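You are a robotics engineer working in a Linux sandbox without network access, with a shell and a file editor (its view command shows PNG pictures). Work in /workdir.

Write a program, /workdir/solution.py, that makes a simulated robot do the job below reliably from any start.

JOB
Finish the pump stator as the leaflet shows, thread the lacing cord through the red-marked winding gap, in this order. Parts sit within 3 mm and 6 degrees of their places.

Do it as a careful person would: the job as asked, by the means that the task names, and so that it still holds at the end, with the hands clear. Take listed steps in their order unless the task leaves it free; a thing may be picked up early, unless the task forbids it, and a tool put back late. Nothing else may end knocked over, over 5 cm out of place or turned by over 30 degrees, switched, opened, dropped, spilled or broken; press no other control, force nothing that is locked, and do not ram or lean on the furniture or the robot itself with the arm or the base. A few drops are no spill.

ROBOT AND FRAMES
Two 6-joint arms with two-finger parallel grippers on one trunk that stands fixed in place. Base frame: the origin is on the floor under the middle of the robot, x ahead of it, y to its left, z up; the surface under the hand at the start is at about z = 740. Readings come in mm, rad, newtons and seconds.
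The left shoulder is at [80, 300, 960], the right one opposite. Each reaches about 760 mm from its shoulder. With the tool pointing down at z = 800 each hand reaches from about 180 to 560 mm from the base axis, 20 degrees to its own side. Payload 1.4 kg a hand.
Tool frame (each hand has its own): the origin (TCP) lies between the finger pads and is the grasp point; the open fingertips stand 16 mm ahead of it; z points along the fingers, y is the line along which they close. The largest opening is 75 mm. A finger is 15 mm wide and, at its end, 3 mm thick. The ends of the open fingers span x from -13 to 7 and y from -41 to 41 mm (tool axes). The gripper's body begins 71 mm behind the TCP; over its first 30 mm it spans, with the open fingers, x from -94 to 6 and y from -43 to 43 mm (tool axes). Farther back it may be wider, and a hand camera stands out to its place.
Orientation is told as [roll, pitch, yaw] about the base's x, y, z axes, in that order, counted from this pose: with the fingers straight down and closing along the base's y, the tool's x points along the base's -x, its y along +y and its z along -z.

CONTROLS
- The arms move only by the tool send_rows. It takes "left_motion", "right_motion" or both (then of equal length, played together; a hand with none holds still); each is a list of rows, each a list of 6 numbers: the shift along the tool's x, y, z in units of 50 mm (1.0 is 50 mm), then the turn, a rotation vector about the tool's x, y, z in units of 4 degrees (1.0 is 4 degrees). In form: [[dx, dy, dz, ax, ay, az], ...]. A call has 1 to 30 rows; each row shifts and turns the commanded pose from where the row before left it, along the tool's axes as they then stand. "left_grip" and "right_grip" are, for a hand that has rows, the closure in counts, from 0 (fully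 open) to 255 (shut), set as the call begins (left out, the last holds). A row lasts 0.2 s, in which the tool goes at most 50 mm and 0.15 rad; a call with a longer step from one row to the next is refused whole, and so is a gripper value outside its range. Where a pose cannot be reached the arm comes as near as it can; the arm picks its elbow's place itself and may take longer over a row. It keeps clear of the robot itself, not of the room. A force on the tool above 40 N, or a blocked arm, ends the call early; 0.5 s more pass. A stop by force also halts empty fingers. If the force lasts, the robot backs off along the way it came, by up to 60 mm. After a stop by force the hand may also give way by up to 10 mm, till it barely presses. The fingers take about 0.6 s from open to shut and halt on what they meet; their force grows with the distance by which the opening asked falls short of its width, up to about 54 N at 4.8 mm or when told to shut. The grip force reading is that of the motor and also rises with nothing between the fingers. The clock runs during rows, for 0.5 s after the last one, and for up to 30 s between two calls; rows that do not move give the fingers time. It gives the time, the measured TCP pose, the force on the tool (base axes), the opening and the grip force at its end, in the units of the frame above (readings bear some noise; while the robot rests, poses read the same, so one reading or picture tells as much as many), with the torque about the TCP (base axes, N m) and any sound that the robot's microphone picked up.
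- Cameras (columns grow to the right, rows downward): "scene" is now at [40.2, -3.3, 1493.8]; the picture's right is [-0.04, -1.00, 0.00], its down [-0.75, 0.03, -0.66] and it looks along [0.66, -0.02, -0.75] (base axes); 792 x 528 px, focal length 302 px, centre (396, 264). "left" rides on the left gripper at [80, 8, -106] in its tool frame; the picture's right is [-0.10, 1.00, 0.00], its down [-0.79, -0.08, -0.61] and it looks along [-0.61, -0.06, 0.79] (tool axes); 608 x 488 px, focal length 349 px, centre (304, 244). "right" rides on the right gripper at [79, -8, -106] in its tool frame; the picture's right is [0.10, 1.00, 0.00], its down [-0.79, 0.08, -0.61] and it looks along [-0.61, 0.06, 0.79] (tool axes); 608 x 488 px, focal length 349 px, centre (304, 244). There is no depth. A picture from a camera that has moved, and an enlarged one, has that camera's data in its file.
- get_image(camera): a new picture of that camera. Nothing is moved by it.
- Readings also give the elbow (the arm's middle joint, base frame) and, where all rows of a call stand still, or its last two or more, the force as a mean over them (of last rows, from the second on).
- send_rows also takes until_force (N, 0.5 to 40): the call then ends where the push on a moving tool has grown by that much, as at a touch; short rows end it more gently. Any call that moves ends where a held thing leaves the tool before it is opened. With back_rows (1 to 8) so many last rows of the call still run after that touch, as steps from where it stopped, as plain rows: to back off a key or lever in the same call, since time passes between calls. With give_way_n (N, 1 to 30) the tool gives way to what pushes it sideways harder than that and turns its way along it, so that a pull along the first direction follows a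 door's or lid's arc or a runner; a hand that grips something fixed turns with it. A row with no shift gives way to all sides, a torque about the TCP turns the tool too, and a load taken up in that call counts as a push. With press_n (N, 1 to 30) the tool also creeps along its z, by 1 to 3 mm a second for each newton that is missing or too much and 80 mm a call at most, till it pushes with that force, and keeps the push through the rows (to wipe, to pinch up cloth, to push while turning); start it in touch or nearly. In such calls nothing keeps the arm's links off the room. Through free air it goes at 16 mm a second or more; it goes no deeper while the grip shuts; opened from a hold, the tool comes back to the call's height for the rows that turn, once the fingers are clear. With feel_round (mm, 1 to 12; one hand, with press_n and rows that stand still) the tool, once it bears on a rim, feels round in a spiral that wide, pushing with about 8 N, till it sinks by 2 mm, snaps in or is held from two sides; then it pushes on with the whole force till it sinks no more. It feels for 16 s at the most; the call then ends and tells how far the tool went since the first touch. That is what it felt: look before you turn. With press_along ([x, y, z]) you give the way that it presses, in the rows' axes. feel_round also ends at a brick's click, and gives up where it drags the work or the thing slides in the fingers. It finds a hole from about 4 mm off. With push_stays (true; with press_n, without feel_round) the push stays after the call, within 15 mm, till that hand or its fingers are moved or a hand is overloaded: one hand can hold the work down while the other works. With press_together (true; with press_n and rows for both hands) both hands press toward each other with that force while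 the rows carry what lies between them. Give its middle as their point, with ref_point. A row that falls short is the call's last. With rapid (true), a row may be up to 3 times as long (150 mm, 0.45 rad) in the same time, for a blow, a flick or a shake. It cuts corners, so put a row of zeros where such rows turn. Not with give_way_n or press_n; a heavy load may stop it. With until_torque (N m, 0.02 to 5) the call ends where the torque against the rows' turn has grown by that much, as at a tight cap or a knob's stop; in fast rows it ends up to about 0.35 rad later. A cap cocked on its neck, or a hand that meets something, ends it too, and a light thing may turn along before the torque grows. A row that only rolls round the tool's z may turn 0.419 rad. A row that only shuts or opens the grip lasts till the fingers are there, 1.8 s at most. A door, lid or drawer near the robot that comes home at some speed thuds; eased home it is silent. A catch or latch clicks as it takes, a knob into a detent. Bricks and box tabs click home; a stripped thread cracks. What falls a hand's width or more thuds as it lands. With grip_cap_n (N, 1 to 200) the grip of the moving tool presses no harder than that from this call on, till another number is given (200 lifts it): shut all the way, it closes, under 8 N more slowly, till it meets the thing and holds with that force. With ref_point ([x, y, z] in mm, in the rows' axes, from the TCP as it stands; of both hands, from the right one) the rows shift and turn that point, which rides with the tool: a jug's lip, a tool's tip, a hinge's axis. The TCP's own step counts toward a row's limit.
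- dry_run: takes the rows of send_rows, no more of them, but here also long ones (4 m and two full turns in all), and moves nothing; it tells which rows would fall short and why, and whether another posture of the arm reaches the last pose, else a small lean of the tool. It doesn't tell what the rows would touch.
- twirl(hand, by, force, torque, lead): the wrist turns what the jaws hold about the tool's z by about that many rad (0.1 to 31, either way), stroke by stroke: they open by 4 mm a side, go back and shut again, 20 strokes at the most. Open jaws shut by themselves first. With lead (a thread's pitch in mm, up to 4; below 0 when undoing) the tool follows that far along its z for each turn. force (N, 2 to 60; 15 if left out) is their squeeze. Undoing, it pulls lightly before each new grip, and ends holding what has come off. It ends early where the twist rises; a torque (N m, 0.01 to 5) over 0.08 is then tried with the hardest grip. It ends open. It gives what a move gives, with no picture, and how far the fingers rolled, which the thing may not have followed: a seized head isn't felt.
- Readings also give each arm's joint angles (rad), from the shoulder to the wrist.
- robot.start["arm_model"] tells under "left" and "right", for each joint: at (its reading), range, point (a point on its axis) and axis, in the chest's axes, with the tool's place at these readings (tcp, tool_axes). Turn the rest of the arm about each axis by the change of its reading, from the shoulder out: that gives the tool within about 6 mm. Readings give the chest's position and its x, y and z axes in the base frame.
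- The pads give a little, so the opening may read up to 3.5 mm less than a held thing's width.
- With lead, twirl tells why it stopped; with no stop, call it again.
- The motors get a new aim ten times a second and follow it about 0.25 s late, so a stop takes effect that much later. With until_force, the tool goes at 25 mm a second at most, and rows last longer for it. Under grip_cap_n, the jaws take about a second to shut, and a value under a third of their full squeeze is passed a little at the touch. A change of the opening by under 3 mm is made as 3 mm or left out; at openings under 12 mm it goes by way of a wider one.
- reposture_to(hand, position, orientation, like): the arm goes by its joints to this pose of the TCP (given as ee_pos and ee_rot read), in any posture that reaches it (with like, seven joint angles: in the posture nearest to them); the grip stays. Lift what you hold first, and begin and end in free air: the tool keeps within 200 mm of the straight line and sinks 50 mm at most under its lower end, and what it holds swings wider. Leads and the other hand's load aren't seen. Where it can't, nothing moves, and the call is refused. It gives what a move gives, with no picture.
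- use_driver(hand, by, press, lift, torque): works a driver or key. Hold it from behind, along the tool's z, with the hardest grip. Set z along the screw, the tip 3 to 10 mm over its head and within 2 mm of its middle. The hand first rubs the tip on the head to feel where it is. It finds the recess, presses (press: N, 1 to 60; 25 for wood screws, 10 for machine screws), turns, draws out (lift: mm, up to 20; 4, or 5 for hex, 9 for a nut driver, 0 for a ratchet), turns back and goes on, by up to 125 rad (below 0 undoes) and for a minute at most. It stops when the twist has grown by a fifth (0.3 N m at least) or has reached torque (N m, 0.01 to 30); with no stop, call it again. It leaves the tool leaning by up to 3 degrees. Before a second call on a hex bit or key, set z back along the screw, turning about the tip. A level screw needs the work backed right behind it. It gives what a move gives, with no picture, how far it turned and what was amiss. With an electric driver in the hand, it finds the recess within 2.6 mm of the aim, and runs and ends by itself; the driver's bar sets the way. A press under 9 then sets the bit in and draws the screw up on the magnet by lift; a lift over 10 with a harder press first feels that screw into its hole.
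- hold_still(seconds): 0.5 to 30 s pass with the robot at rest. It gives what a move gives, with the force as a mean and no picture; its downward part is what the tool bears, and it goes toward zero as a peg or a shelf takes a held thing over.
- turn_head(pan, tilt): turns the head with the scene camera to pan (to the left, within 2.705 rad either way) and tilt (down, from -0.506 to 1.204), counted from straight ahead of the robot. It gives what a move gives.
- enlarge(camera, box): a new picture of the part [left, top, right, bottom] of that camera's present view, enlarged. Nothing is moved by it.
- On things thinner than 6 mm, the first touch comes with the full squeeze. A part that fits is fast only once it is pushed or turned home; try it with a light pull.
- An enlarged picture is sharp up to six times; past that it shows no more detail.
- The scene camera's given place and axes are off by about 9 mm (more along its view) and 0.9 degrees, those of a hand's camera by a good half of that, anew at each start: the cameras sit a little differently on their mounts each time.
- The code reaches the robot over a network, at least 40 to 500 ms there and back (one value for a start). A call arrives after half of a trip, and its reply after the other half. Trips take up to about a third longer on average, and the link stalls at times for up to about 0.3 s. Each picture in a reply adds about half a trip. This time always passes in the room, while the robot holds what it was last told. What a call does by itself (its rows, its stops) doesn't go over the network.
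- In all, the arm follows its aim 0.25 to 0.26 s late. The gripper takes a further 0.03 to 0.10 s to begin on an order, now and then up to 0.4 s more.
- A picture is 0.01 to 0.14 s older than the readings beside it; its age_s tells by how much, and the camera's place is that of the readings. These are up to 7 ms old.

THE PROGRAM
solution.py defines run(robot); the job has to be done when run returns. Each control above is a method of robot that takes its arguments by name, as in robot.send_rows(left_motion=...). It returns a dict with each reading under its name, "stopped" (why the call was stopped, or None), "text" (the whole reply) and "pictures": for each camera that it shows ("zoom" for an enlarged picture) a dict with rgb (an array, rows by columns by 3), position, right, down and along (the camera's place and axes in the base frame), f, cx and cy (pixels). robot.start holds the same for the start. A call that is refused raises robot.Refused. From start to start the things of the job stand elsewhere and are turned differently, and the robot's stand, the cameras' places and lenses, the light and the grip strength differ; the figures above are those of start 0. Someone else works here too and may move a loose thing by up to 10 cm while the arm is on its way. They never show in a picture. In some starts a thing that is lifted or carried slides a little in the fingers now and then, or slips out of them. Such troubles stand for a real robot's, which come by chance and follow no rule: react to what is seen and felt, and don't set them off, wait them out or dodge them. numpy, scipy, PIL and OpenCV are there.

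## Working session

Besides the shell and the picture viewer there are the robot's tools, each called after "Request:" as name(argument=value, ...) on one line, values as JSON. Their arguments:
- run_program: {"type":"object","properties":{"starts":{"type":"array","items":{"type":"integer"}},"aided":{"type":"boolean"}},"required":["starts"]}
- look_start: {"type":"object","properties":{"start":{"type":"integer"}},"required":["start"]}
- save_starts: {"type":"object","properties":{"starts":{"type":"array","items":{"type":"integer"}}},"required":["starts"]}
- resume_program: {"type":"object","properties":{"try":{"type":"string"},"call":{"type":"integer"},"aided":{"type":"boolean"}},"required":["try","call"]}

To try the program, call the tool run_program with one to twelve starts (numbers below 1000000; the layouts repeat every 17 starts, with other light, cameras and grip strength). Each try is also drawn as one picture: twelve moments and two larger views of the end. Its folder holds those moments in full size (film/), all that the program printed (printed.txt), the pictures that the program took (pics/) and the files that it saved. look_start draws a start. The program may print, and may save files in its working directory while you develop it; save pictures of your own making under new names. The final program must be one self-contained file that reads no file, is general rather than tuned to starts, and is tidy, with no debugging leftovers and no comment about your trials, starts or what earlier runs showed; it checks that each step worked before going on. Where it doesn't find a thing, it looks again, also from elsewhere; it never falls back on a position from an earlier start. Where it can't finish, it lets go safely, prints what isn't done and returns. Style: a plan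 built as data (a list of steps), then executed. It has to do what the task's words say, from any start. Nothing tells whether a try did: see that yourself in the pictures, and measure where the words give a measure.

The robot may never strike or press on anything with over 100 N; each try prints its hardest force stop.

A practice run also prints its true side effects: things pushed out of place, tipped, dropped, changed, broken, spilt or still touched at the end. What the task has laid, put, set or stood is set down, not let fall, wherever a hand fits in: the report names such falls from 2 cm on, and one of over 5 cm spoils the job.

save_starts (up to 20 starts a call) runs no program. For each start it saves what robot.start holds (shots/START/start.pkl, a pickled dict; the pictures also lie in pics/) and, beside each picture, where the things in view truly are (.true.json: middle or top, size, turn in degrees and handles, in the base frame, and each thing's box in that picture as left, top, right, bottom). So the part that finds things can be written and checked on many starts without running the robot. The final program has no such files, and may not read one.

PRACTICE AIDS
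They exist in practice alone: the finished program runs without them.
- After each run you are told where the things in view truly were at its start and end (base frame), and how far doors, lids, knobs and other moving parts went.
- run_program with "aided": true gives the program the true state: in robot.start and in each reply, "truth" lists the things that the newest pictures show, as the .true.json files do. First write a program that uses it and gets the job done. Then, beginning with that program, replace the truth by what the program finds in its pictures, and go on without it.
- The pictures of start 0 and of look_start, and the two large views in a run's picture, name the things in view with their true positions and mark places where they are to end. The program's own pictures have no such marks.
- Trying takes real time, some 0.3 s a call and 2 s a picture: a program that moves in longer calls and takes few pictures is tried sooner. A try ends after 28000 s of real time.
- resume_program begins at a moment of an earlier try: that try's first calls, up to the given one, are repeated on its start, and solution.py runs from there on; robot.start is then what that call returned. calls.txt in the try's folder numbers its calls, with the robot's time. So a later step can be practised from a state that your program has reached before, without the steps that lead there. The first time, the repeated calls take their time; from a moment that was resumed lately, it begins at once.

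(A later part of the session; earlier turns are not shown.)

Request:
run_program(starts=[433,434,435,436,437,438,439,440,441,442,443,444])

```text
start 433: the program ran to its end; ended at 1999 s after 939 calls; force stops 0; side effects: none; picture: runs/073_start433/film.png
truly, at the start (base frame, mm): slot wedge middle [546.0, 315.0, 779.0], turned -90.0 degrees; slot wedge middle [546.0, 279.0, 779.0], turned -90.0 degrees; slot wedge middle [546.0, 243.0, 779.0], turned -90.0 degrees; slot wedge middle [546.0, 207.0, 779.0], turned -90.0 degrees; slot wedge middle [546.0, 171.0, 779.0], turned -90.0 degrees; slot wedge middle [546.0, 135.0, 779.0], turned -90.0 degrees; phase separator middle [525.0, -250.0, 766.0], turned -90.0 degrees; phase separator middle [525.0, -298.0, 766.0], turned -90.0 degrees; phase separator middle [525.0, -346.0, 766.0], turned -90.0 degrees; red lead sleeve middle [525.0, -432.0, 782.0], turned -90.0 degrees; yellow lead sleeve middle [525.0, -469.0, 782.0], turned -90.0 degrees; blue lead sleeve middle [525.0, -395.0, 782.0], turned -90.0 degrees; lacing cord middle [501.0, -105.0, 772.0]; red-marked winding gap top [554.0, -46.0, 843.0], turned -45.0 degrees; yellow patch lead middle [500.0, 499.0, 743.0]; blue patch lead middle [600.0, 499.0, 743.0]
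truly, at the end (base frame, mm): slot wedge middle [639.0, -14.0, 813.0], turned -99.0 degrees; slot wedge middle [639.0, 4.0, 813.0], turned -79.0 degrees; slot wedge middle [620.0, -42.0, 813.0], turned -146.0 degrees; slot wedge middle [632.0, -30.0, 813.0], turned -124.0 degrees; slot wedge middle [632.0, 20.0, 813.0], turned -57.0 degrees; slot wedge middle [620.0, 32.0, 813.0], turned -38.0 degrees; phase separator middle [651.0, 17.0, 868.0], turned -68.0 degrees; phase separator middle [651.0, -26.0, 868.0], turned -112.0 degrees; phase separator middle [619.0, -60.0, 868.0], turned -156.0 degrees; red lead sleeve middle [621.0, 56.0, 896.0], turned -29.0 degrees; yellow lead sleeve middle [596.0, 61.0, 896.0], turned 32.0 degrees; blue lead sleeve middle [570.0, 56.0, 896.0], turned 18.0 degrees; lacing cord middle [523.0, -15.0, 824.0]; red-marked winding gap top [554.0, -46.0, 843.0], turned -45.0 degrees; yellow patch lead middle [500.0, 499.0, 743.0]; yellow plug middle [474.0, 610.0, 746.0], turned 0.0 degrees
The stator is finished and the cord is threaded.

start 434: the program ran to its end; ended at 1345 s after 777 calls; force stops 0; side effects: none; picture: runs/073_start434/film.png
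truly, at the start (base frame, mm): slot wedge middle [496.0, 365.0, 779.0], turned -90.0 degrees; slot wedge middle [496.0, 329.0, 779.0], turned -90.0 degrees; slot wedge middle [496.0, 293.0, 779.0], turned -90.0 degrees; slot wedge middle [496.0, 257.0, 779.0], turned -90.0 degrees; slot wedge middle [496.0, 221.0, 779.0], turned -90.0 degrees; slot wedge middle [496.0, 185.0, 779.0], turned -90.0 degrees; phase separator middle [475.0, -200.0, 766.0], turned -90.0 degrees; phase separator middle [475.0, -248.0, 766.0], turned -90.0 degrees; phase separator middle [475.0, -296.0, 766.0], turned -90.0 degrees; red lead sleeve middle [475.0, -382.0, 782.0], turned -90.0 degrees; yellow lead sleeve middle [475.0, -419.0, 782.0], turned -90.0 degrees; blue lead sleeve middle [475.0, -345.0, 782.0], turned -90.0 degrees; lacing cord middle [452.0, -54.0, 772.0]; red-marked winding gap top [504.0, 4.0, 843.0], turned -45.0 degrees; lacing bodkin middle [474.0, -108.0, 755.0], turned -86.0 degrees; yellow patch lead middle [450.0, 549.0, 743.0]
truly, at the end (base frame, mm): slot wedge middle [589.0, 36.0, 813.0], turned -101.0 degrees; slot wedge middle [582.0, 70.0, 813.0], turned -56.0 degrees; slot wedge middle [570.0, 8.0, 813.0], turned -145.0 degrees; slot wedge middle [582.0, 20.0, 813.0], turned -124.0 degrees; slot wedge middle [589.0, 53.0, 813.0], turned -79.0 degrees; slot wedge middle [570.0, 82.0, 813.0], turned -35.0 degrees; phase separator middle [600.0, 67.0, 868.0], turned -68.0 degrees; phase separator middle [600.0, 23.0, 868.0], turned -113.0 degrees; phase separator middle [568.0, -9.0, 868.0], turned -157.0 degrees; red lead sleeve middle [570.0, 106.0, 896.0], turned -71.0 degrees; yellow lead sleeve middle [545.0, 111.0, 896.0], turned 33.0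 degrees; blue lead sleeve middle [520.0, 105.0, 896.0], turned 19.0 degrees; lacing cord middle [473.0, 26.0, 823.0]; red-marked winding gap top [504.0, 4.0, 843.0], turned -45.0 degrees; yellow patch lead middle [450.0, 549.0, 743.0]; yellow plug middle [424.0, 660.0, 746.0], turned 0.0 degrees
The stator is finished and the cord is threaded.

start 435: the program ran to its end; ended at 1282 s after 762 calls; force stops 0; side effects: none; picture: runs/073_start435/film.png
truly, at the start (base frame, mm): slot wedge middle [496.0, 265.0, 779.0], turned -90.0 degrees; slot wedge middle [496.0, 229.0, 779.0], turned -90.0 degrees; slot wedge middle [496.0, 193.0, 779.0], turned -90.0 degrees; slot wedge middle [496.0, 157.0, 779.0], turned -90.0 degrees; slot wedge middle [496.0, 121.0, 779.0], turned -90.0 degrees; slot wedge middle [496.0, 85.0, 779.0], turned -90.0 degrees; phase separator middle [475.0, -300.0, 766.0], turned -90.0 degrees; phase separator middle [475.0, -348.0, 766.0], turned -90.0 degrees; phase separator middle [475.0, -396.0, 766.0], turned -90.0 degrees; red lead sleeve middle [475.0, -482.0, 782.0], turned -90.0 degrees; yellow lead sleeve middle [475.0, -519.0, 782.0], turned -90.0 degrees; blue lead sleeve middle [475.0, -445.0, 782.0], turned -90.0 degrees; lacing cord middle [451.0, -154.0, 772.0]; red-marked winding gap top [504.0, -96.0, 843.0], turned -45.0 degrees; lacing bodkin middle [475.0, -207.0, 755.0], turned -91.0 degrees; yellow patch lead middle [450.0, 449.0, 743.0]
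truly, at the end (base frame, mm): slot wedge middle [570.0, -92.0, 813.0], turned -149.0 degrees; slot wedge middle [582.0, -80.0, 813.0], turned -124.0 degrees; slot wedge middle [589.0, -63.0, 813.0], turned -101.0 degrees; slot wedge middle [589.0, -46.0, 813.0], turned -81.0 degrees; slot wedge middle [582.0, -30.0, 813.0], turned -56.0 degrees; slot wedge middle [570.0, -18.0, 813.0], turned -34.0 degrees; phase separator middle [601.0, -34.0, 868.0], turned -68.0 degrees; phase separator middle [600.0, -77.0, 868.0], turned -113.0 degrees; phase separator middle [567.0, -110.0, 868.0], turned -158.0 degrees; red lead sleeve middle [571.0, 6.0, 896.0], turned 36.0 degrees; yellow lead sleeve middle [545.0, 12.0, 896.0], turned -30.0 degrees; blue lead sleeve middle [520.0, 6.0, 896.0], turned 53.0 degrees; lacing cord middle [473.0, -68.0, 823.0]; red-marked winding gap top [504.0, -96.0, 843.0], turned -45.0 degrees; yellow patch lead middle [450.0, 449.0, 743.0]; yellow plug middle [424.0, 560.0, 746.0], turned 0.0 degrees
The stator is finished and the cord is threaded.

start 436: the program ran to its end; ended at 1539 s after 862 calls; force stops 0; side effects: none; picture: runs/073_start436/film.png
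truly, at the start (base frame, mm): slot wedge middle [546.0, 265.0, 779.0], turned -90.0 degrees; slot wedge middle [546.0, 229.0, 779.0], turned -90.0 degrees; slot wedge middle [546.0, 193.0, 779.0], turned -90.0 degrees; slot wedge middle [546.0, 157.0, 779.0], turned -90.0 degrees; slot wedge middle [546.0, 121.0, 779.0], turned -90.0 degrees; slot wedge middle [546.0, 85.0, 779.0], turned -90.0 degrees; phase separator middle [525.0, -300.0, 766.0], turned -90.0 degrees; phase separator middle [525.0, -348.0, 766.0], turned -90.0 degrees; phase separator middle [525.0, -396.0, 766.0], turned -90.0 degrees; red lead sleeve middle [525.0, -482.0, 782.0], turned -90.0 degrees; yellow lead sleeve middle [525.0, -519.0, 782.0], turned -90.0 degrees; blue lead sleeve middle [525.0, -445.0, 782.0], turned -90.0 degrees; lacing cord middle [502.0, -154.0, 772.0]; red-marked winding gap top [554.0, -96.0, 843.0], turned -45.0 degrees; yellow patch lead middle [500.0, 449.0, 743.0]; blue patch lead middle [600.0, 449.0, 743.0]
truly, at the end (base frame, mm): slot wedge middle [620.0, -92.0, 813.0], turned -146.0 degrees; slot wedge middle [639.0, -63.0, 813.0], turned -98.0 degrees; slot wedge middle [632.0, -80.0, 813.0], turned -123.0 degrees; slot wedge middle [639.0, -46.0, 813.0], turned -77.0 degrees; slot wedge middle [632.0, -31.0, 813.0], turned -56.0 degrees; slot wedge middle [620.0, -18.0, 813.0], turned -32.0 degrees; phase separator middle [651.0, -34.0, 868.0], turned -69.0 degrees; phase separator middle [617.0, -110.0, 868.0], turned -158.0 degrees; phase separator middle [650.0, -78.0, 868.0], turned -113.0 degrees; red lead sleeve middle [621.0, 7.0, 896.0], turned -24.0 degrees; yellow lead sleeve middle [594.0, 11.0, 896.0], turned 59.0 degrees; blue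 lead sleeve middle [570.0, 7.0, 896.0], turned 38.0 degrees; lacing cord middle [523.0, -67.0, 824.0]; red-marked winding gap top [554.0, -96.0, 843.0], turned -45.0 degrees; yellow plug middle [474.0, 560.0, 746.0], turned 0.0 degrees; yellow patch lead middle [500.0, 449.0, 743.0]
The stator is finished and the cord is threaded.

start 437: the program ran to its end; ended at 1378 s after 814 calls; force stops 0; side effects: none; picture: runs/073_start437/film.png
truly, at the start (base frame, mm): slot wedge middle [496.0, 415.0, 779.0], turned -90.0 degrees; slot wedge middle [496.0, 379.0, 779.0], turned -90.0 degrees; slot wedge middle [496.0, 343.0, 779.0], turned -90.0 degrees; slot wedge middle [496.0, 307.0, 779.0], turned -90.0 degrees; slot wedge middle [496.0, 271.0, 779.0], turned -90.0 degrees; slot wedge middle [496.0, 235.0, 779.0], turned -90.0 degrees; phase separator middle [475.0, -150.0, 766.0], turned -90.0 degrees; phase separator middle [475.0, -198.0, 766.0], turned -90.0 degrees; phase separator middle [475.0, -246.0, 766.0], turned -90.0 degrees; red lead sleeve middle [475.0, -332.0, 782.0], turned -90.0 degrees; yellow lead sleeve middle [475.0, -369.0, 782.0], turned -90.0 degrees; blue lead sleeve middle [475.0, -295.0, 782.0], turned -90.0 degrees; lacing cord middle [452.0, -4.0, 772.0]; red-marked winding gap top [504.0, 54.0, 843.0], turned -45.0 degrees; yellow patch lead middle [450.0, 599.0, 743.0]; yellow plug middle [424.0, 710.0, 746.0], turned 0.0 degrees
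truly, at the end (base frame, mm): slot wedge middle [589.0, 86.0, 813.0], turned -102.0 degrees; slot wedge middle [582.0, 120.0, 813.0], turned -57.0 degrees; slot wedge middle [582.0, 70.0, 813.0], turned -124.0 degrees; slot wedge middle [570.0, 58.0, 813.0], turned -147.0 degrees; slot wedge middle [589.0, 103.0, 813.0], turned -79.0 degrees; slot wedge middle [570.0, 132.0, 813.0], turned -32.0 degrees; phase separator middle [600.0, 119.0, 868.0], turned -67.0 degrees; phase separator middle [600.0, 73.0, 868.0], turned -113.0 degrees; phase separator middle [567.0, 40.0, 868.0], turned -157.0 degrees; red lead sleeve middle [571.0, 157.0, 896.0], turned -77.0 degrees; yellow lead sleeve middle [545.0, 161.0, 896.0], turned 32.0 degrees; blue lead sleeve middle [519.0, 156.0, 896.0], turned 13.0 degrees; lacing cord middle [474.0, 75.0, 823.0]; red-marked winding gap top [504.0, 54.0, 843.0], turned -45.0 degrees; yellow patch lead middle [450.0, 599.0, 743.0]; yellow plug middle [424.0, 710.0, 746.0], turned 0.0 degrees
The stator is finished and the cord is threaded.

start 438: the program ran to its end; ended at 1404 s after 762 calls; force stops 0; side effects: none; picture: runs/073_start438/film.png
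truly, at the start (base frame, mm): slot wedge middle [496.0, 365.0, 779.0], turned -90.0 degrees; slot wedge middle [496.0, 329.0, 779.0], turned -90.0 degrees; slot wedge middle [496.0, 293.0, 779.0], turned -90.0 degrees; slot wedge middle [496.0, 257.0, 779.0], turned -90.0 degrees; slot wedge middle [496.0, 221.0, 779.0], turned -90.0 degrees; slot wedge middle [496.0, 185.0, 779.0], turned -90.0 degrees; phase separator middle [475.0, -200.0, 766.0], turned -90.0 degrees; phase separator middle [475.0, -248.0, 766.0], turned -90.0 degrees; phase separator middle [475.0, -296.0, 766.0], turned -90.0 degrees; red lead sleeve middle [475.0, -382.0, 782.0], turned -90.0 degrees; yellow lead sleeve middle [475.0, -419.0, 782.0], turned -90.0 degrees; blue lead sleeve middle [475.0, -345.0, 782.0], turned -90.0 degrees; lacing cord middle [451.0, -54.0, 772.0]; red-marked winding gap top [504.0, 4.0, 843.0], turned -45.0 degrees; lacing bodkin middle [474.0, -102.0, 755.0], turned -95.0 degrees; yellow patch lead middle [450.0, 549.0, 743.0]
truly, at the end (base frame, mm): slot wedge middle [570.0, 8.0, 813.0], turned -146.0 degrees; slot wedge middle [589.0, 54.0, 813.0], turned -79.0 degrees; slot wedge middle [589.0, 36.0, 813.0], turned -99.0 degrees; slot wedge middle [582.0, 70.0, 813.0], turned -56.0 degrees; slot wedge middle [582.0, 20.0, 813.0], turned -126.0 degrees; slot wedge middle [570.0, 82.0, 813.0], turned -34.0 degrees; phase separator middle [600.0, 66.0, 868.0], turned -69.0 degrees; phase separator middle [600.0, 23.0, 868.0], turned -112.0 degrees; phase separator middle [568.0, -9.0, 868.0], turned -158.0 degrees; red lead sleeve middle [571.0, 106.0, 896.0], turned -72.0 degrees; blue lead sleeve middle [520.0, 105.0, 896.0], turned 22.0 degrees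; lacing cord middle [473.0, 26.0, 823.0]; red-marked winding gap top [504.0, 4.0, 843.0], turned -45.0 degrees; yellow patch lead middle [450.0, 549.0, 743.0]; yellow plug middle [424.0, 660.0, 746.0], turned 0.0 degrees; yellow plug middle [476.0, 660.0, 746.0], turned 0.0 degrees
The stator is finished and the cord is threaded.

start 439: the program ran to its end; ended at 1677 s after 897 calls; force stops 0; side effects: none; picture: runs/073_start439/film.png
truly, at the start (base frame, mm): slot wedge middle [546.0, 315.0, 779.0], turned -90.0 degrees; slot wedge middle [546.0, 279.0, 779.0], turned -90.0 degrees; slot wedge middle [546.0, 243.0, 779.0], turned -90.0 degrees; slot wedge middle [546.0, 207.0, 779.0], turned -90.0 degrees; slot wedge middle [546.0, 171.0, 779.0], turned -90.0 degrees; slot wedge middle [546.0, 135.0, 779.0], turned -90.0 degrees; phase separator middle [525.0, -250.0, 766.0], turned -90.0 degrees; phase separator middle [525.0, -298.0, 766.0], turned -90.0 degrees; phase separator middle [525.0, -346.0, 766.0], turned -90.0 degrees; yellow lead sleeve middle [525.0, -469.0, 782.0], turned -90.0 degrees; lacing cord middle [503.0, -103.0, 772.0]; red-marked winding gap top [554.0, -46.0, 843.0], turned -45.0 degrees; lacing bodkin middle [533.0, -153.0, 755.0], turned -92.0 degrees; yellow patch lead middle [500.0, 499.0, 743.0]; blue patch lead middle [600.0, 499.0, 743.0]; yellow plug middle [474.0, 610.0, 746.0], turned 0.0 degrees
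truly, at the end (base frame, mm): slot wedge middle [619.0, -42.0, 813.0], turned -146.0 degrees; slot wedge middle [639.0, -13.0, 813.0], turned -100.0 degrees; slot wedge middle [632.0, -30.0, 813.0], turned -125.0 degrees; slot wedge middle [639.0, 3.0, 813.0], turned -78.0 degrees; slot wedge middle [632.0, 20.0, 813.0], turned -56.0 degrees; slot wedge middle [620.0, 32.0, 813.0], turned -34.0 degrees; phase separator middle [650.0, 16.0, 867.0], turned -69.0 degrees; phase separator middle [618.0, -60.0, 867.0], turned -159.0 degrees; phase separator middle [649.0, -28.0, 868.0], turned -113.0 degrees; red lead sleeve middle [620.0, 56.0, 896.0], turned -52.0 degrees; yellow lead sleeve middle [595.0, 60.0, 896.0], turned -30.0 degrees; blue lead sleeve middle [569.0, 57.0, 896.0], turned 13.0 degrees; lacing cord middle [523.0, -17.0, 823.0]; red-marked winding gap top [554.0, -46.0, 843.0], turned -45.0 degrees; yellow patch lead middle [500.0, 499.0, 743.0]; yellow plug middle [474.0, 610.0, 746.0], turned 0.0 degrees
The stator is finished and the cord is threaded.

start 440: the program ran to its end; ended at 1472 s after 780 calls; force stops 0; side effects: none; picture: runs/073_start440/film.png
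truly, at the start (base frame, mm): slot wedge middle [496.0, 365.0, 779.0], turned -90.0 degrees; slot wedge middle [496.0, 329.0, 779.0], turned -90.0 degrees; slot wedge middle [496.0, 293.0, 779.0], turned -90.0 degrees; slot wedge middle [496.0, 257.0, 779.0], turned -90.0 degrees; slot wedge middle [496.0, 221.0, 779.0], turned -90.0 degrees; slot wedge middle [496.0, 185.0, 779.0], turned -90.0 degrees; phase separator middle [475.0, -200.0, 766.0], turned -90.0 degrees; phase separator middle [475.0, -248.0, 766.0], turned -90.0 degrees; phase separator middle [475.0, -296.0, 766.0], turned -90.0 degrees; red lead sleeve middle [475.0, -382.0, 782.0], turned -90.0 degrees; yellow lead sleeve middle [475.0, -419.0, 782.0], turned -90.0 degrees; blue lead sleeve middle [475.0, -345.0, 782.0], turned -90.0 degrees; lacing cord middle [451.0, -55.0, 773.0]; red-marked winding gap top [504.0, 4.0, 843.0], turned -45.0 degrees; yellow patch lead middle [450.0, 549.0, 743.0]; blue patch lead middle [550.0, 549.0, 743.0]
truly, at the end (base frame, mm): slot wedge middle [589.0, 37.0, 813.0], turned -102.0 degrees; slot wedge middle [582.0, 70.0, 813.0], turned -55.0 degrees; slot wedge middle [582.0, 20.0, 813.0], turned -124.0 degrees; slot wedge middle [570.0, 8.0, 813.0], turned -146.0 degrees; slot wedge middle [589.0, 53.0, 813.0], turned -79.0 degrees; slot wedge middle [570.0, 82.0, 813.0], turned -34.0 degrees; phase separator middle [600.0, 67.0, 867.0], turned -68.0 degrees; phase separator middle [600.0, 22.0, 868.0], turned -112.0 degrees; phase separator middle [568.0, -9.0, 868.0], turned -157.0 degrees; red lead sleeve middle [571.0, 105.0, 896.0], turned -27.0 degrees; yellow lead sleeve middle [545.0, 110.0, 896.0], turned -31.0 degrees; blue lead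 sleeve middle [520.0, 107.0, 896.0], turned -54.0 degrees; lacing cord middle [472.0, 33.0, 823.0]; red-marked winding gap top [504.0, 4.0, 843.0], turned -45.0 degrees; yellow patch lead middle [450.0, 549.0, 743.0]; yellow plug middle [424.0, 660.0, 746.0], turned 0.0 degrees
The stator is finished and the cord is threaded.

start 441: the program ran to its end; ended at 1527 s after 794 calls; force stops 0; side effects: none; picture: runs/073_start441/film.png
truly, at the start (base frame, mm): slot wedge middle [446.0, 465.0, 779.0], turned -90.0 degrees; slot wedge middle [446.0, 429.0, 779.0], turned -90.0 degrees; slot wedge middle [446.0, 393.0, 779.0], turned -90.0 degrees; slot wedge middle [446.0, 357.0, 779.0], turned -90.0 degrees; slot wedge middle [446.0, 321.0, 779.0], turned -90.0 degrees; slot wedge middle [446.0, 285.0, 779.0], turned -90.0 degrees; phase separator middle [425.0, -100.0, 766.0], turned -90.0 degrees; phase separator middle [425.0, -148.0, 766.0], turned -90.0 degrees; phase separator middle [425.0, -196.0, 766.0], turned -90.0 degrees; red lead sleeve middle [425.0, -282.0, 782.0], turned -90.0 degrees; yellow lead sleeve middle [425.0, -319.0, 782.0], turned -90.0 degrees; blue lead sleeve middle [425.0, -245.0, 782.0], turned -90.0 degrees; lacing cord middle [406.0, 47.0, 772.0]; red-marked winding gap top [454.0, 104.0, 843.0], turned -45.0 degrees; lacing bodkin middle [443.0, -6.0, 742.0], turned -90.0 degrees; pump stator leaflet middle [758.0, 133.0, 873.0], turned -85.0 degrees
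truly, at the end (base frame, mm): slot wedge middle [532.0, 170.0, 813.0], turned -55.0 degrees; slot wedge middle [520.0, 182.0, 813.0], turned -35.0 degrees; slot wedge middle [539.0, 154.0, 813.0], turned -78.0 degrees; slot wedge middle [539.0, 136.0, 813.0], turned -101.0 degrees; slot wedge middle [532.0, 120.0, 813.0], turned -124.0 degrees; slot wedge middle [520.0, 108.0, 813.0], turned -146.0 degrees; phase separator middle [550.0, 168.0, 868.0], turned -67.0 degrees; phase separator middle [550.0, 121.0, 868.0], turned -113.0 degrees; phase separator middle [519.0, 91.0, 868.0], turned -155.0 degrees; red lead sleeve middle [520.0, 206.0, 896.0], turned -94.0 degrees; yellow lead sleeve middle [495.0, 211.0, 896.0], turned 32.0 degrees; blue lead sleeve middle [471.0, 206.0, 896.0], turned -4.0 degrees; lacing cord middle [417.0, 130.0, 823.0]; red-marked winding gap top [454.0, 104.0, 843.0], turned -45.0 degrees; yellow patch lead middle [400.0, 649.0, 743.0]; lacing bodkin middle [386.0, 216.0, 742.0], turned -134.0 degrees
The stator is finished and the cord is threaded.

start 442: the program ran to its end; ended at 1393 s after 862 calls; force stops 0; side effects: none; picture: runs/073_start442/film.png
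truly, at the start (base frame, mm): slot wedge middle [546.0, 365.0, 779.0], turned -90.0 degrees; slot wedge middle [546.0, 329.0, 779.0], turned -90.0 degrees; slot wedge middle [546.0, 293.0, 779.0], turned -90.0 degrees; slot wedge middle [546.0, 257.0, 779.0], turned -90.0 degrees; slot wedge middle [546.0, 221.0, 779.0], turned -90.0 degrees; slot wedge middle [546.0, 185.0, 779.0], turned -90.0 degrees; phase separator middle [525.0, -200.0, 766.0], turned -90.0 degrees; phase separator middle [525.0, -248.0, 766.0], turned -90.0 degrees; phase separator middle [525.0, -296.0, 766.0], turned -90.0 degrees; blue lead sleeve middle [525.0, -345.0, 782.0], turned -90.0 degrees; lacing cord middle [500.0, -54.0, 772.0]; red-marked winding gap top [554.0, 4.0, 843.0], turned -45.0 degrees; lacing bodkin middle [517.0, -105.0, 755.0], turned -91.0 degrees; yellow patch lead middle [500.0, 549.0, 743.0]; blue patch lead middle [600.0, 549.0, 743.0]
truly, at the end (base frame, mm): slot wedge middle [639.0, 36.0, 813.0], turned -101.0 degrees; slot wedge middle [639.0, 54.0, 813.0], turned -78.0 degrees; slot wedge middle [620.0, 8.0, 813.0], turned -146.0 degrees; slot wedge middle [632.0, 70.0, 813.0], turned -57.0 degrees; slot wedge middle [632.0, 21.0, 813.0], turned -124.0 degrees; slot wedge middle [620.0, 83.0, 813.0], turned -34.0 degrees; phase separator middle [650.0, 67.0, 868.0], turned -68.0 degrees; phase separator middle [617.0, -10.0, 868.0], turned -158.0 degrees; phase separator middle [650.0, 22.0, 868.0], turned -115.0 degrees; red lead sleeve middle [621.0, 106.0, 896.0], turned -79.0 degrees; blue lead sleeve middle [570.0, 106.0, 896.0], turned 17.0 degrees; lacing cord middle [521.0, 34.0, 822.0]; red-marked winding gap top [554.0, 4.0, 843.0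], turned -45.0 degrees; yellow patch lead middle [500.0, 549.0, 743.0]; yellow plug middle [474.0, 660.0, 746.0], turned 0.0 degrees; yellow plug middle [526.0, 660.0, 746.0], turned 0.0 degrees
The stator is finished and the cord is threaded.

start 443: the program ran to its end; ended at 1517 s after 821 calls; force stops 0; side effects: none; picture: runs/073_start443/film.png
truly, at the start (base frame, mm): slot wedge middle [496.0, 365.0, 779.0], turned -90.0 degrees; slot wedge middle [496.0, 329.0, 779.0], turned -90.0 degrees; slot wedge middle [496.0, 293.0, 779.0], turned -90.0 degrees; slot wedge middle [496.0, 257.0, 779.0], turned -90.0 degrees; slot wedge middle [496.0, 221.0, 779.0], turned -90.0 degrees; slot wedge middle [496.0, 185.0, 779.0], turned -90.0 degrees; phase separator middle [475.0, -200.0, 766.0], turned -90.0 degrees; phase separator middle [475.0, -248.0, 766.0], turned -90.0 degrees; phase separator middle [475.0, -296.0, 766.0], turned -90.0 degrees; red lead sleeve middle [475.0, -382.0, 782.0], turned -90.0 degrees; yellow lead sleeve middle [475.0, -419.0, 782.0], turned -90.0 degrees; blue lead sleeve middle [475.0, -345.0, 782.0], turned -90.0 degrees; lacing cord middle [454.0, -55.0, 772.0]; red-marked winding gap top [504.0, 4.0, 843.0], turned -45.0 degrees; lacing bodkin middle [488.0, -113.0, 746.0], turned -91.0 degrees; yellow patch lead middle [450.0, 549.0, 743.0]
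truly, at the end (base frame, mm): slot wedge middle [589.0, 54.0, 813.0], turned -79.0 degrees; slot wedge middle [582.0, 70.0, 813.0], turned -57.0 degrees; slot wedge middle [570.0, 8.0, 813.0], turned -146.0 degrees; slot wedge middle [589.0, 36.0, 813.0], turned -100.0 degrees; slot wedge middle [582.0, 20.0, 813.0], turned -122.0 degrees; slot wedge middle [570.0, 82.0, 813.0], turned -35.0 degrees; phase separator middle [600.0, 67.0, 868.0], turned -68.0 degrees; phase separator middle [600.0, 23.0, 867.0], turned -113.0 degrees; phase separator middle [568.0, -9.0, 868.0], turned -158.0 degrees; red lead sleeve middle [570.0, 105.0, 896.0], turned -71.0 degrees; yellow lead sleeve middle [545.0, 112.0, 896.0], turned -30.0 degrees; blue lead sleeve middle [520.0, 106.0, 896.0], turned 18.0 degrees; lacing cord middle [471.0, 34.0, 824.0]; red-marked winding gap top [504.0, 4.0, 843.0], turned -45.0 degrees; yellow patch lead middle [450.0, 549.0, 743.0]; yellow plug middle [424.0, 660.0, 746.0], turned 0.0 degrees
The stator is finished and the cord is threaded.

start 444: the program ran to its end; ended at 1725 s after 876 calls; force stops 0; side effects: none; picture: runs/073_start444/film.png
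truly, at the start (base frame, mm): slot wedge middle [496.0, 315.0, 779.0], turned -90.0 degrees; slot wedge middle [496.0, 279.0, 779.0], turned -90.0 degrees; slot wedge middle [496.0, 243.0, 779.0], turned -90.0 degrees; slot wedge middle [496.0, 207.0, 779.0], turned -90.0 degrees; slot wedge middle [496.0, 171.0, 779.0], turned -90.0 degrees; slot wedge middle [496.0, 135.0, 779.0], turned -90.0 degrees; phase separator middle [475.0, -250.0, 766.0], turned -90.0 degrees; phase separator middle [475.0, -298.0, 766.0], turned -90.0 degrees; phase separator middle [475.0, -346.0, 766.0], turned -90.0 degrees; red lead sleeve middle [475.0, -432.0, 782.0], turned -90.0 degrees; yellow lead sleeve middle [475.0, -469.0, 782.0], turned -90.0 degrees; blue lead sleeve middle [475.0, -395.0, 782.0], turned -90.0 degrees; lacing cord middle [453.0, -103.0, 772.0]; red-marked winding gap top [504.0, -46.0, 843.0], turned -45.0 degrees; lacing bodkin middle [481.0, -153.0, 755.0], turned -86.0 degrees; yellow patch lead middle [450.0, 499.0, 743.0]
truly, at the end (base frame, mm): slot wedge middle [589.0, 4.0, 813.0], turned -78.0 degrees; slot wedge middle [582.0, -30.0, 813.0], turned -124.0 degrees; slot wedge middle [589.0, -13.0, 813.0], turned -102.0 degrees; slot wedge middle [582.0, 20.0, 813.0], turned -56.0 degrees; slot wedge middle [570.0, 32.0, 813.0], turned -33.0 degrees; phase separator middle [600.0, 17.0, 868.0], turned -68.0 degrees; phase separator middle [600.0, -26.0, 868.0], turned -112.0 degrees; phase separator middle [568.0, -59.0, 868.0], turned -158.0 degrees; red lead sleeve middle [571.0, 56.0, 896.0], turned 37.0 degrees; blue lead sleeve middle [520.0, 56.0, 896.0], turned -54.0 degrees; lacing cord middle [473.0, -17.0, 823.0]; red-marked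 winding gap top [504.0, -46.0, 843.0], turned -45.0 degrees; yellow patch lead middle [450.0, 499.0, 743.0]; yellow plug middle [424.0, 610.0, 746.0], turned 0.0 degrees; yellow plug middle [476.0, 610.0, 746.0], turned 0.0 degrees; blue patch lead middle [550.0, 499.0, 743.0]
The stator is finished and the cord is threaded.
```

```bash
cd /workdir/dev; cat spot.py | head -50; cat ends.py | head -40; ls ../runs/073_start438 ../runs/073_start438/film
```

```text
"""spot.py RUN:x,y,z:kind:n ... the latest own pictures that show a point (kind w: from across the bore)"""
import sys,glob,json,cv2,numpy as np
from sheet import sheet
import devlog
ims=[];lab=[]
for a in sys.argv[1:]:
    run,p,kind,n=a.split(':'); p=np.array(p.split(','),float); n=int(n)
    S=np.r_[devlog.LAY[devlog.SOF[int(run.split('start')[-1])%17]],840]-5
    got=0; last=None
    for f in sorted(glob.glob(f'/workdir/runs/{run}/pics/*.json'),key=lambda f:-int(f.split('/')[-1].split('_')[0])):
        j=json.load(open(f)); c=np.array(j['position']); d=p-c
        z=d@j['along']
        if z<80 or z>420: continue
        u,v=j['cx']+j['f']*(d@j['right'])/z,j['cy']+j['f']*(d@j['down'])/z; r=j['f']*42/z
        if not(r<u<2*j['cx']-r and r<v<2*j['cy']-r) and False: continue
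        im=None
        if kind=='w':
            o=(p-S)*(1,1,0); o/=np.linalg.norm(o); s=d/np.linalg.norm(d)
            if s@o<0.55 or s[2]>-0.4: continue
        im=cv2.imread(f[:-4]+'png')[:,:,::-1]; h,w=im.shape[:2]
        if not(.7*r<u<w-.7*r and .7*r<v<h-.7*r): continue
        if last is not None and np.linalg.norm(c-last)<60: continue
        last=c
        M=np.array([[r/150,0,u-r],[0,r/150,v-r]])
        ims.append(cv2.warpAffine(im,M,(300,300),flags=cv2.INTER_CUBIC|cv2.WARP_INVERSE_MAP)[::-1,::-1].copy()); lab.append(run.split('start')[-1]+' '+f.split('/')[-1][:3])
        got+=1
        if got==n: break
sheet(ims,'/tmp/s.png',5,lab)
import sys,glob,cv2,numpy as np
from sheet import sheet
ims=[];lab=[]
for d in sorted(glob.glob(f'/workdir/runs/{sys.argv[1]}_start*')):
    im=cv2.imread(d+'/film.png')[:,:,::-1]
    f=sorted(glob.glob(d+'/film/*.png')+glob.glob(d+'/film/*.jpg'))[int(sys.argv[2]) if len(sys.argv)>2 else -1]
    im=cv2.imread(f)[:,:,::-1]; h,w=im.shape[:2]
    ims.append(cv2.resize(im[int(.22*h):int(.62*h),int(.3*w):int(.66*w)],(440,326),interpolation=cv2.INTER_CUBIC)); lab.append(d.split('start')[-1])
sheet(ims,'/tmp/s.png',4,lab); print(f,h,w)
../runs/073_start438:
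calls.txt
film
film.png
pics
printed.txt
solution.py

../runs/073_start438/film:
00_0s.png
01_40s.png
02_104s.png
03_148s.png
04_219s.png
05_339s.png
06_467s.png
07_722s.png
08_851s.png
09_1000s.png
10_1229s.png
11_1404s.png
```

```bash
cd /workdir/dev; ./py spot.py 073_start438:545,111,896:s:3 073_start442:595,111,896:s:3 073_start444:545,61,896:s:3 && cp /tmp/s.png /tmp/s1.png; ./py ends.py 073
```

```text
/workdir/runs/073_start444/film/11_1725s.png 400 640
```

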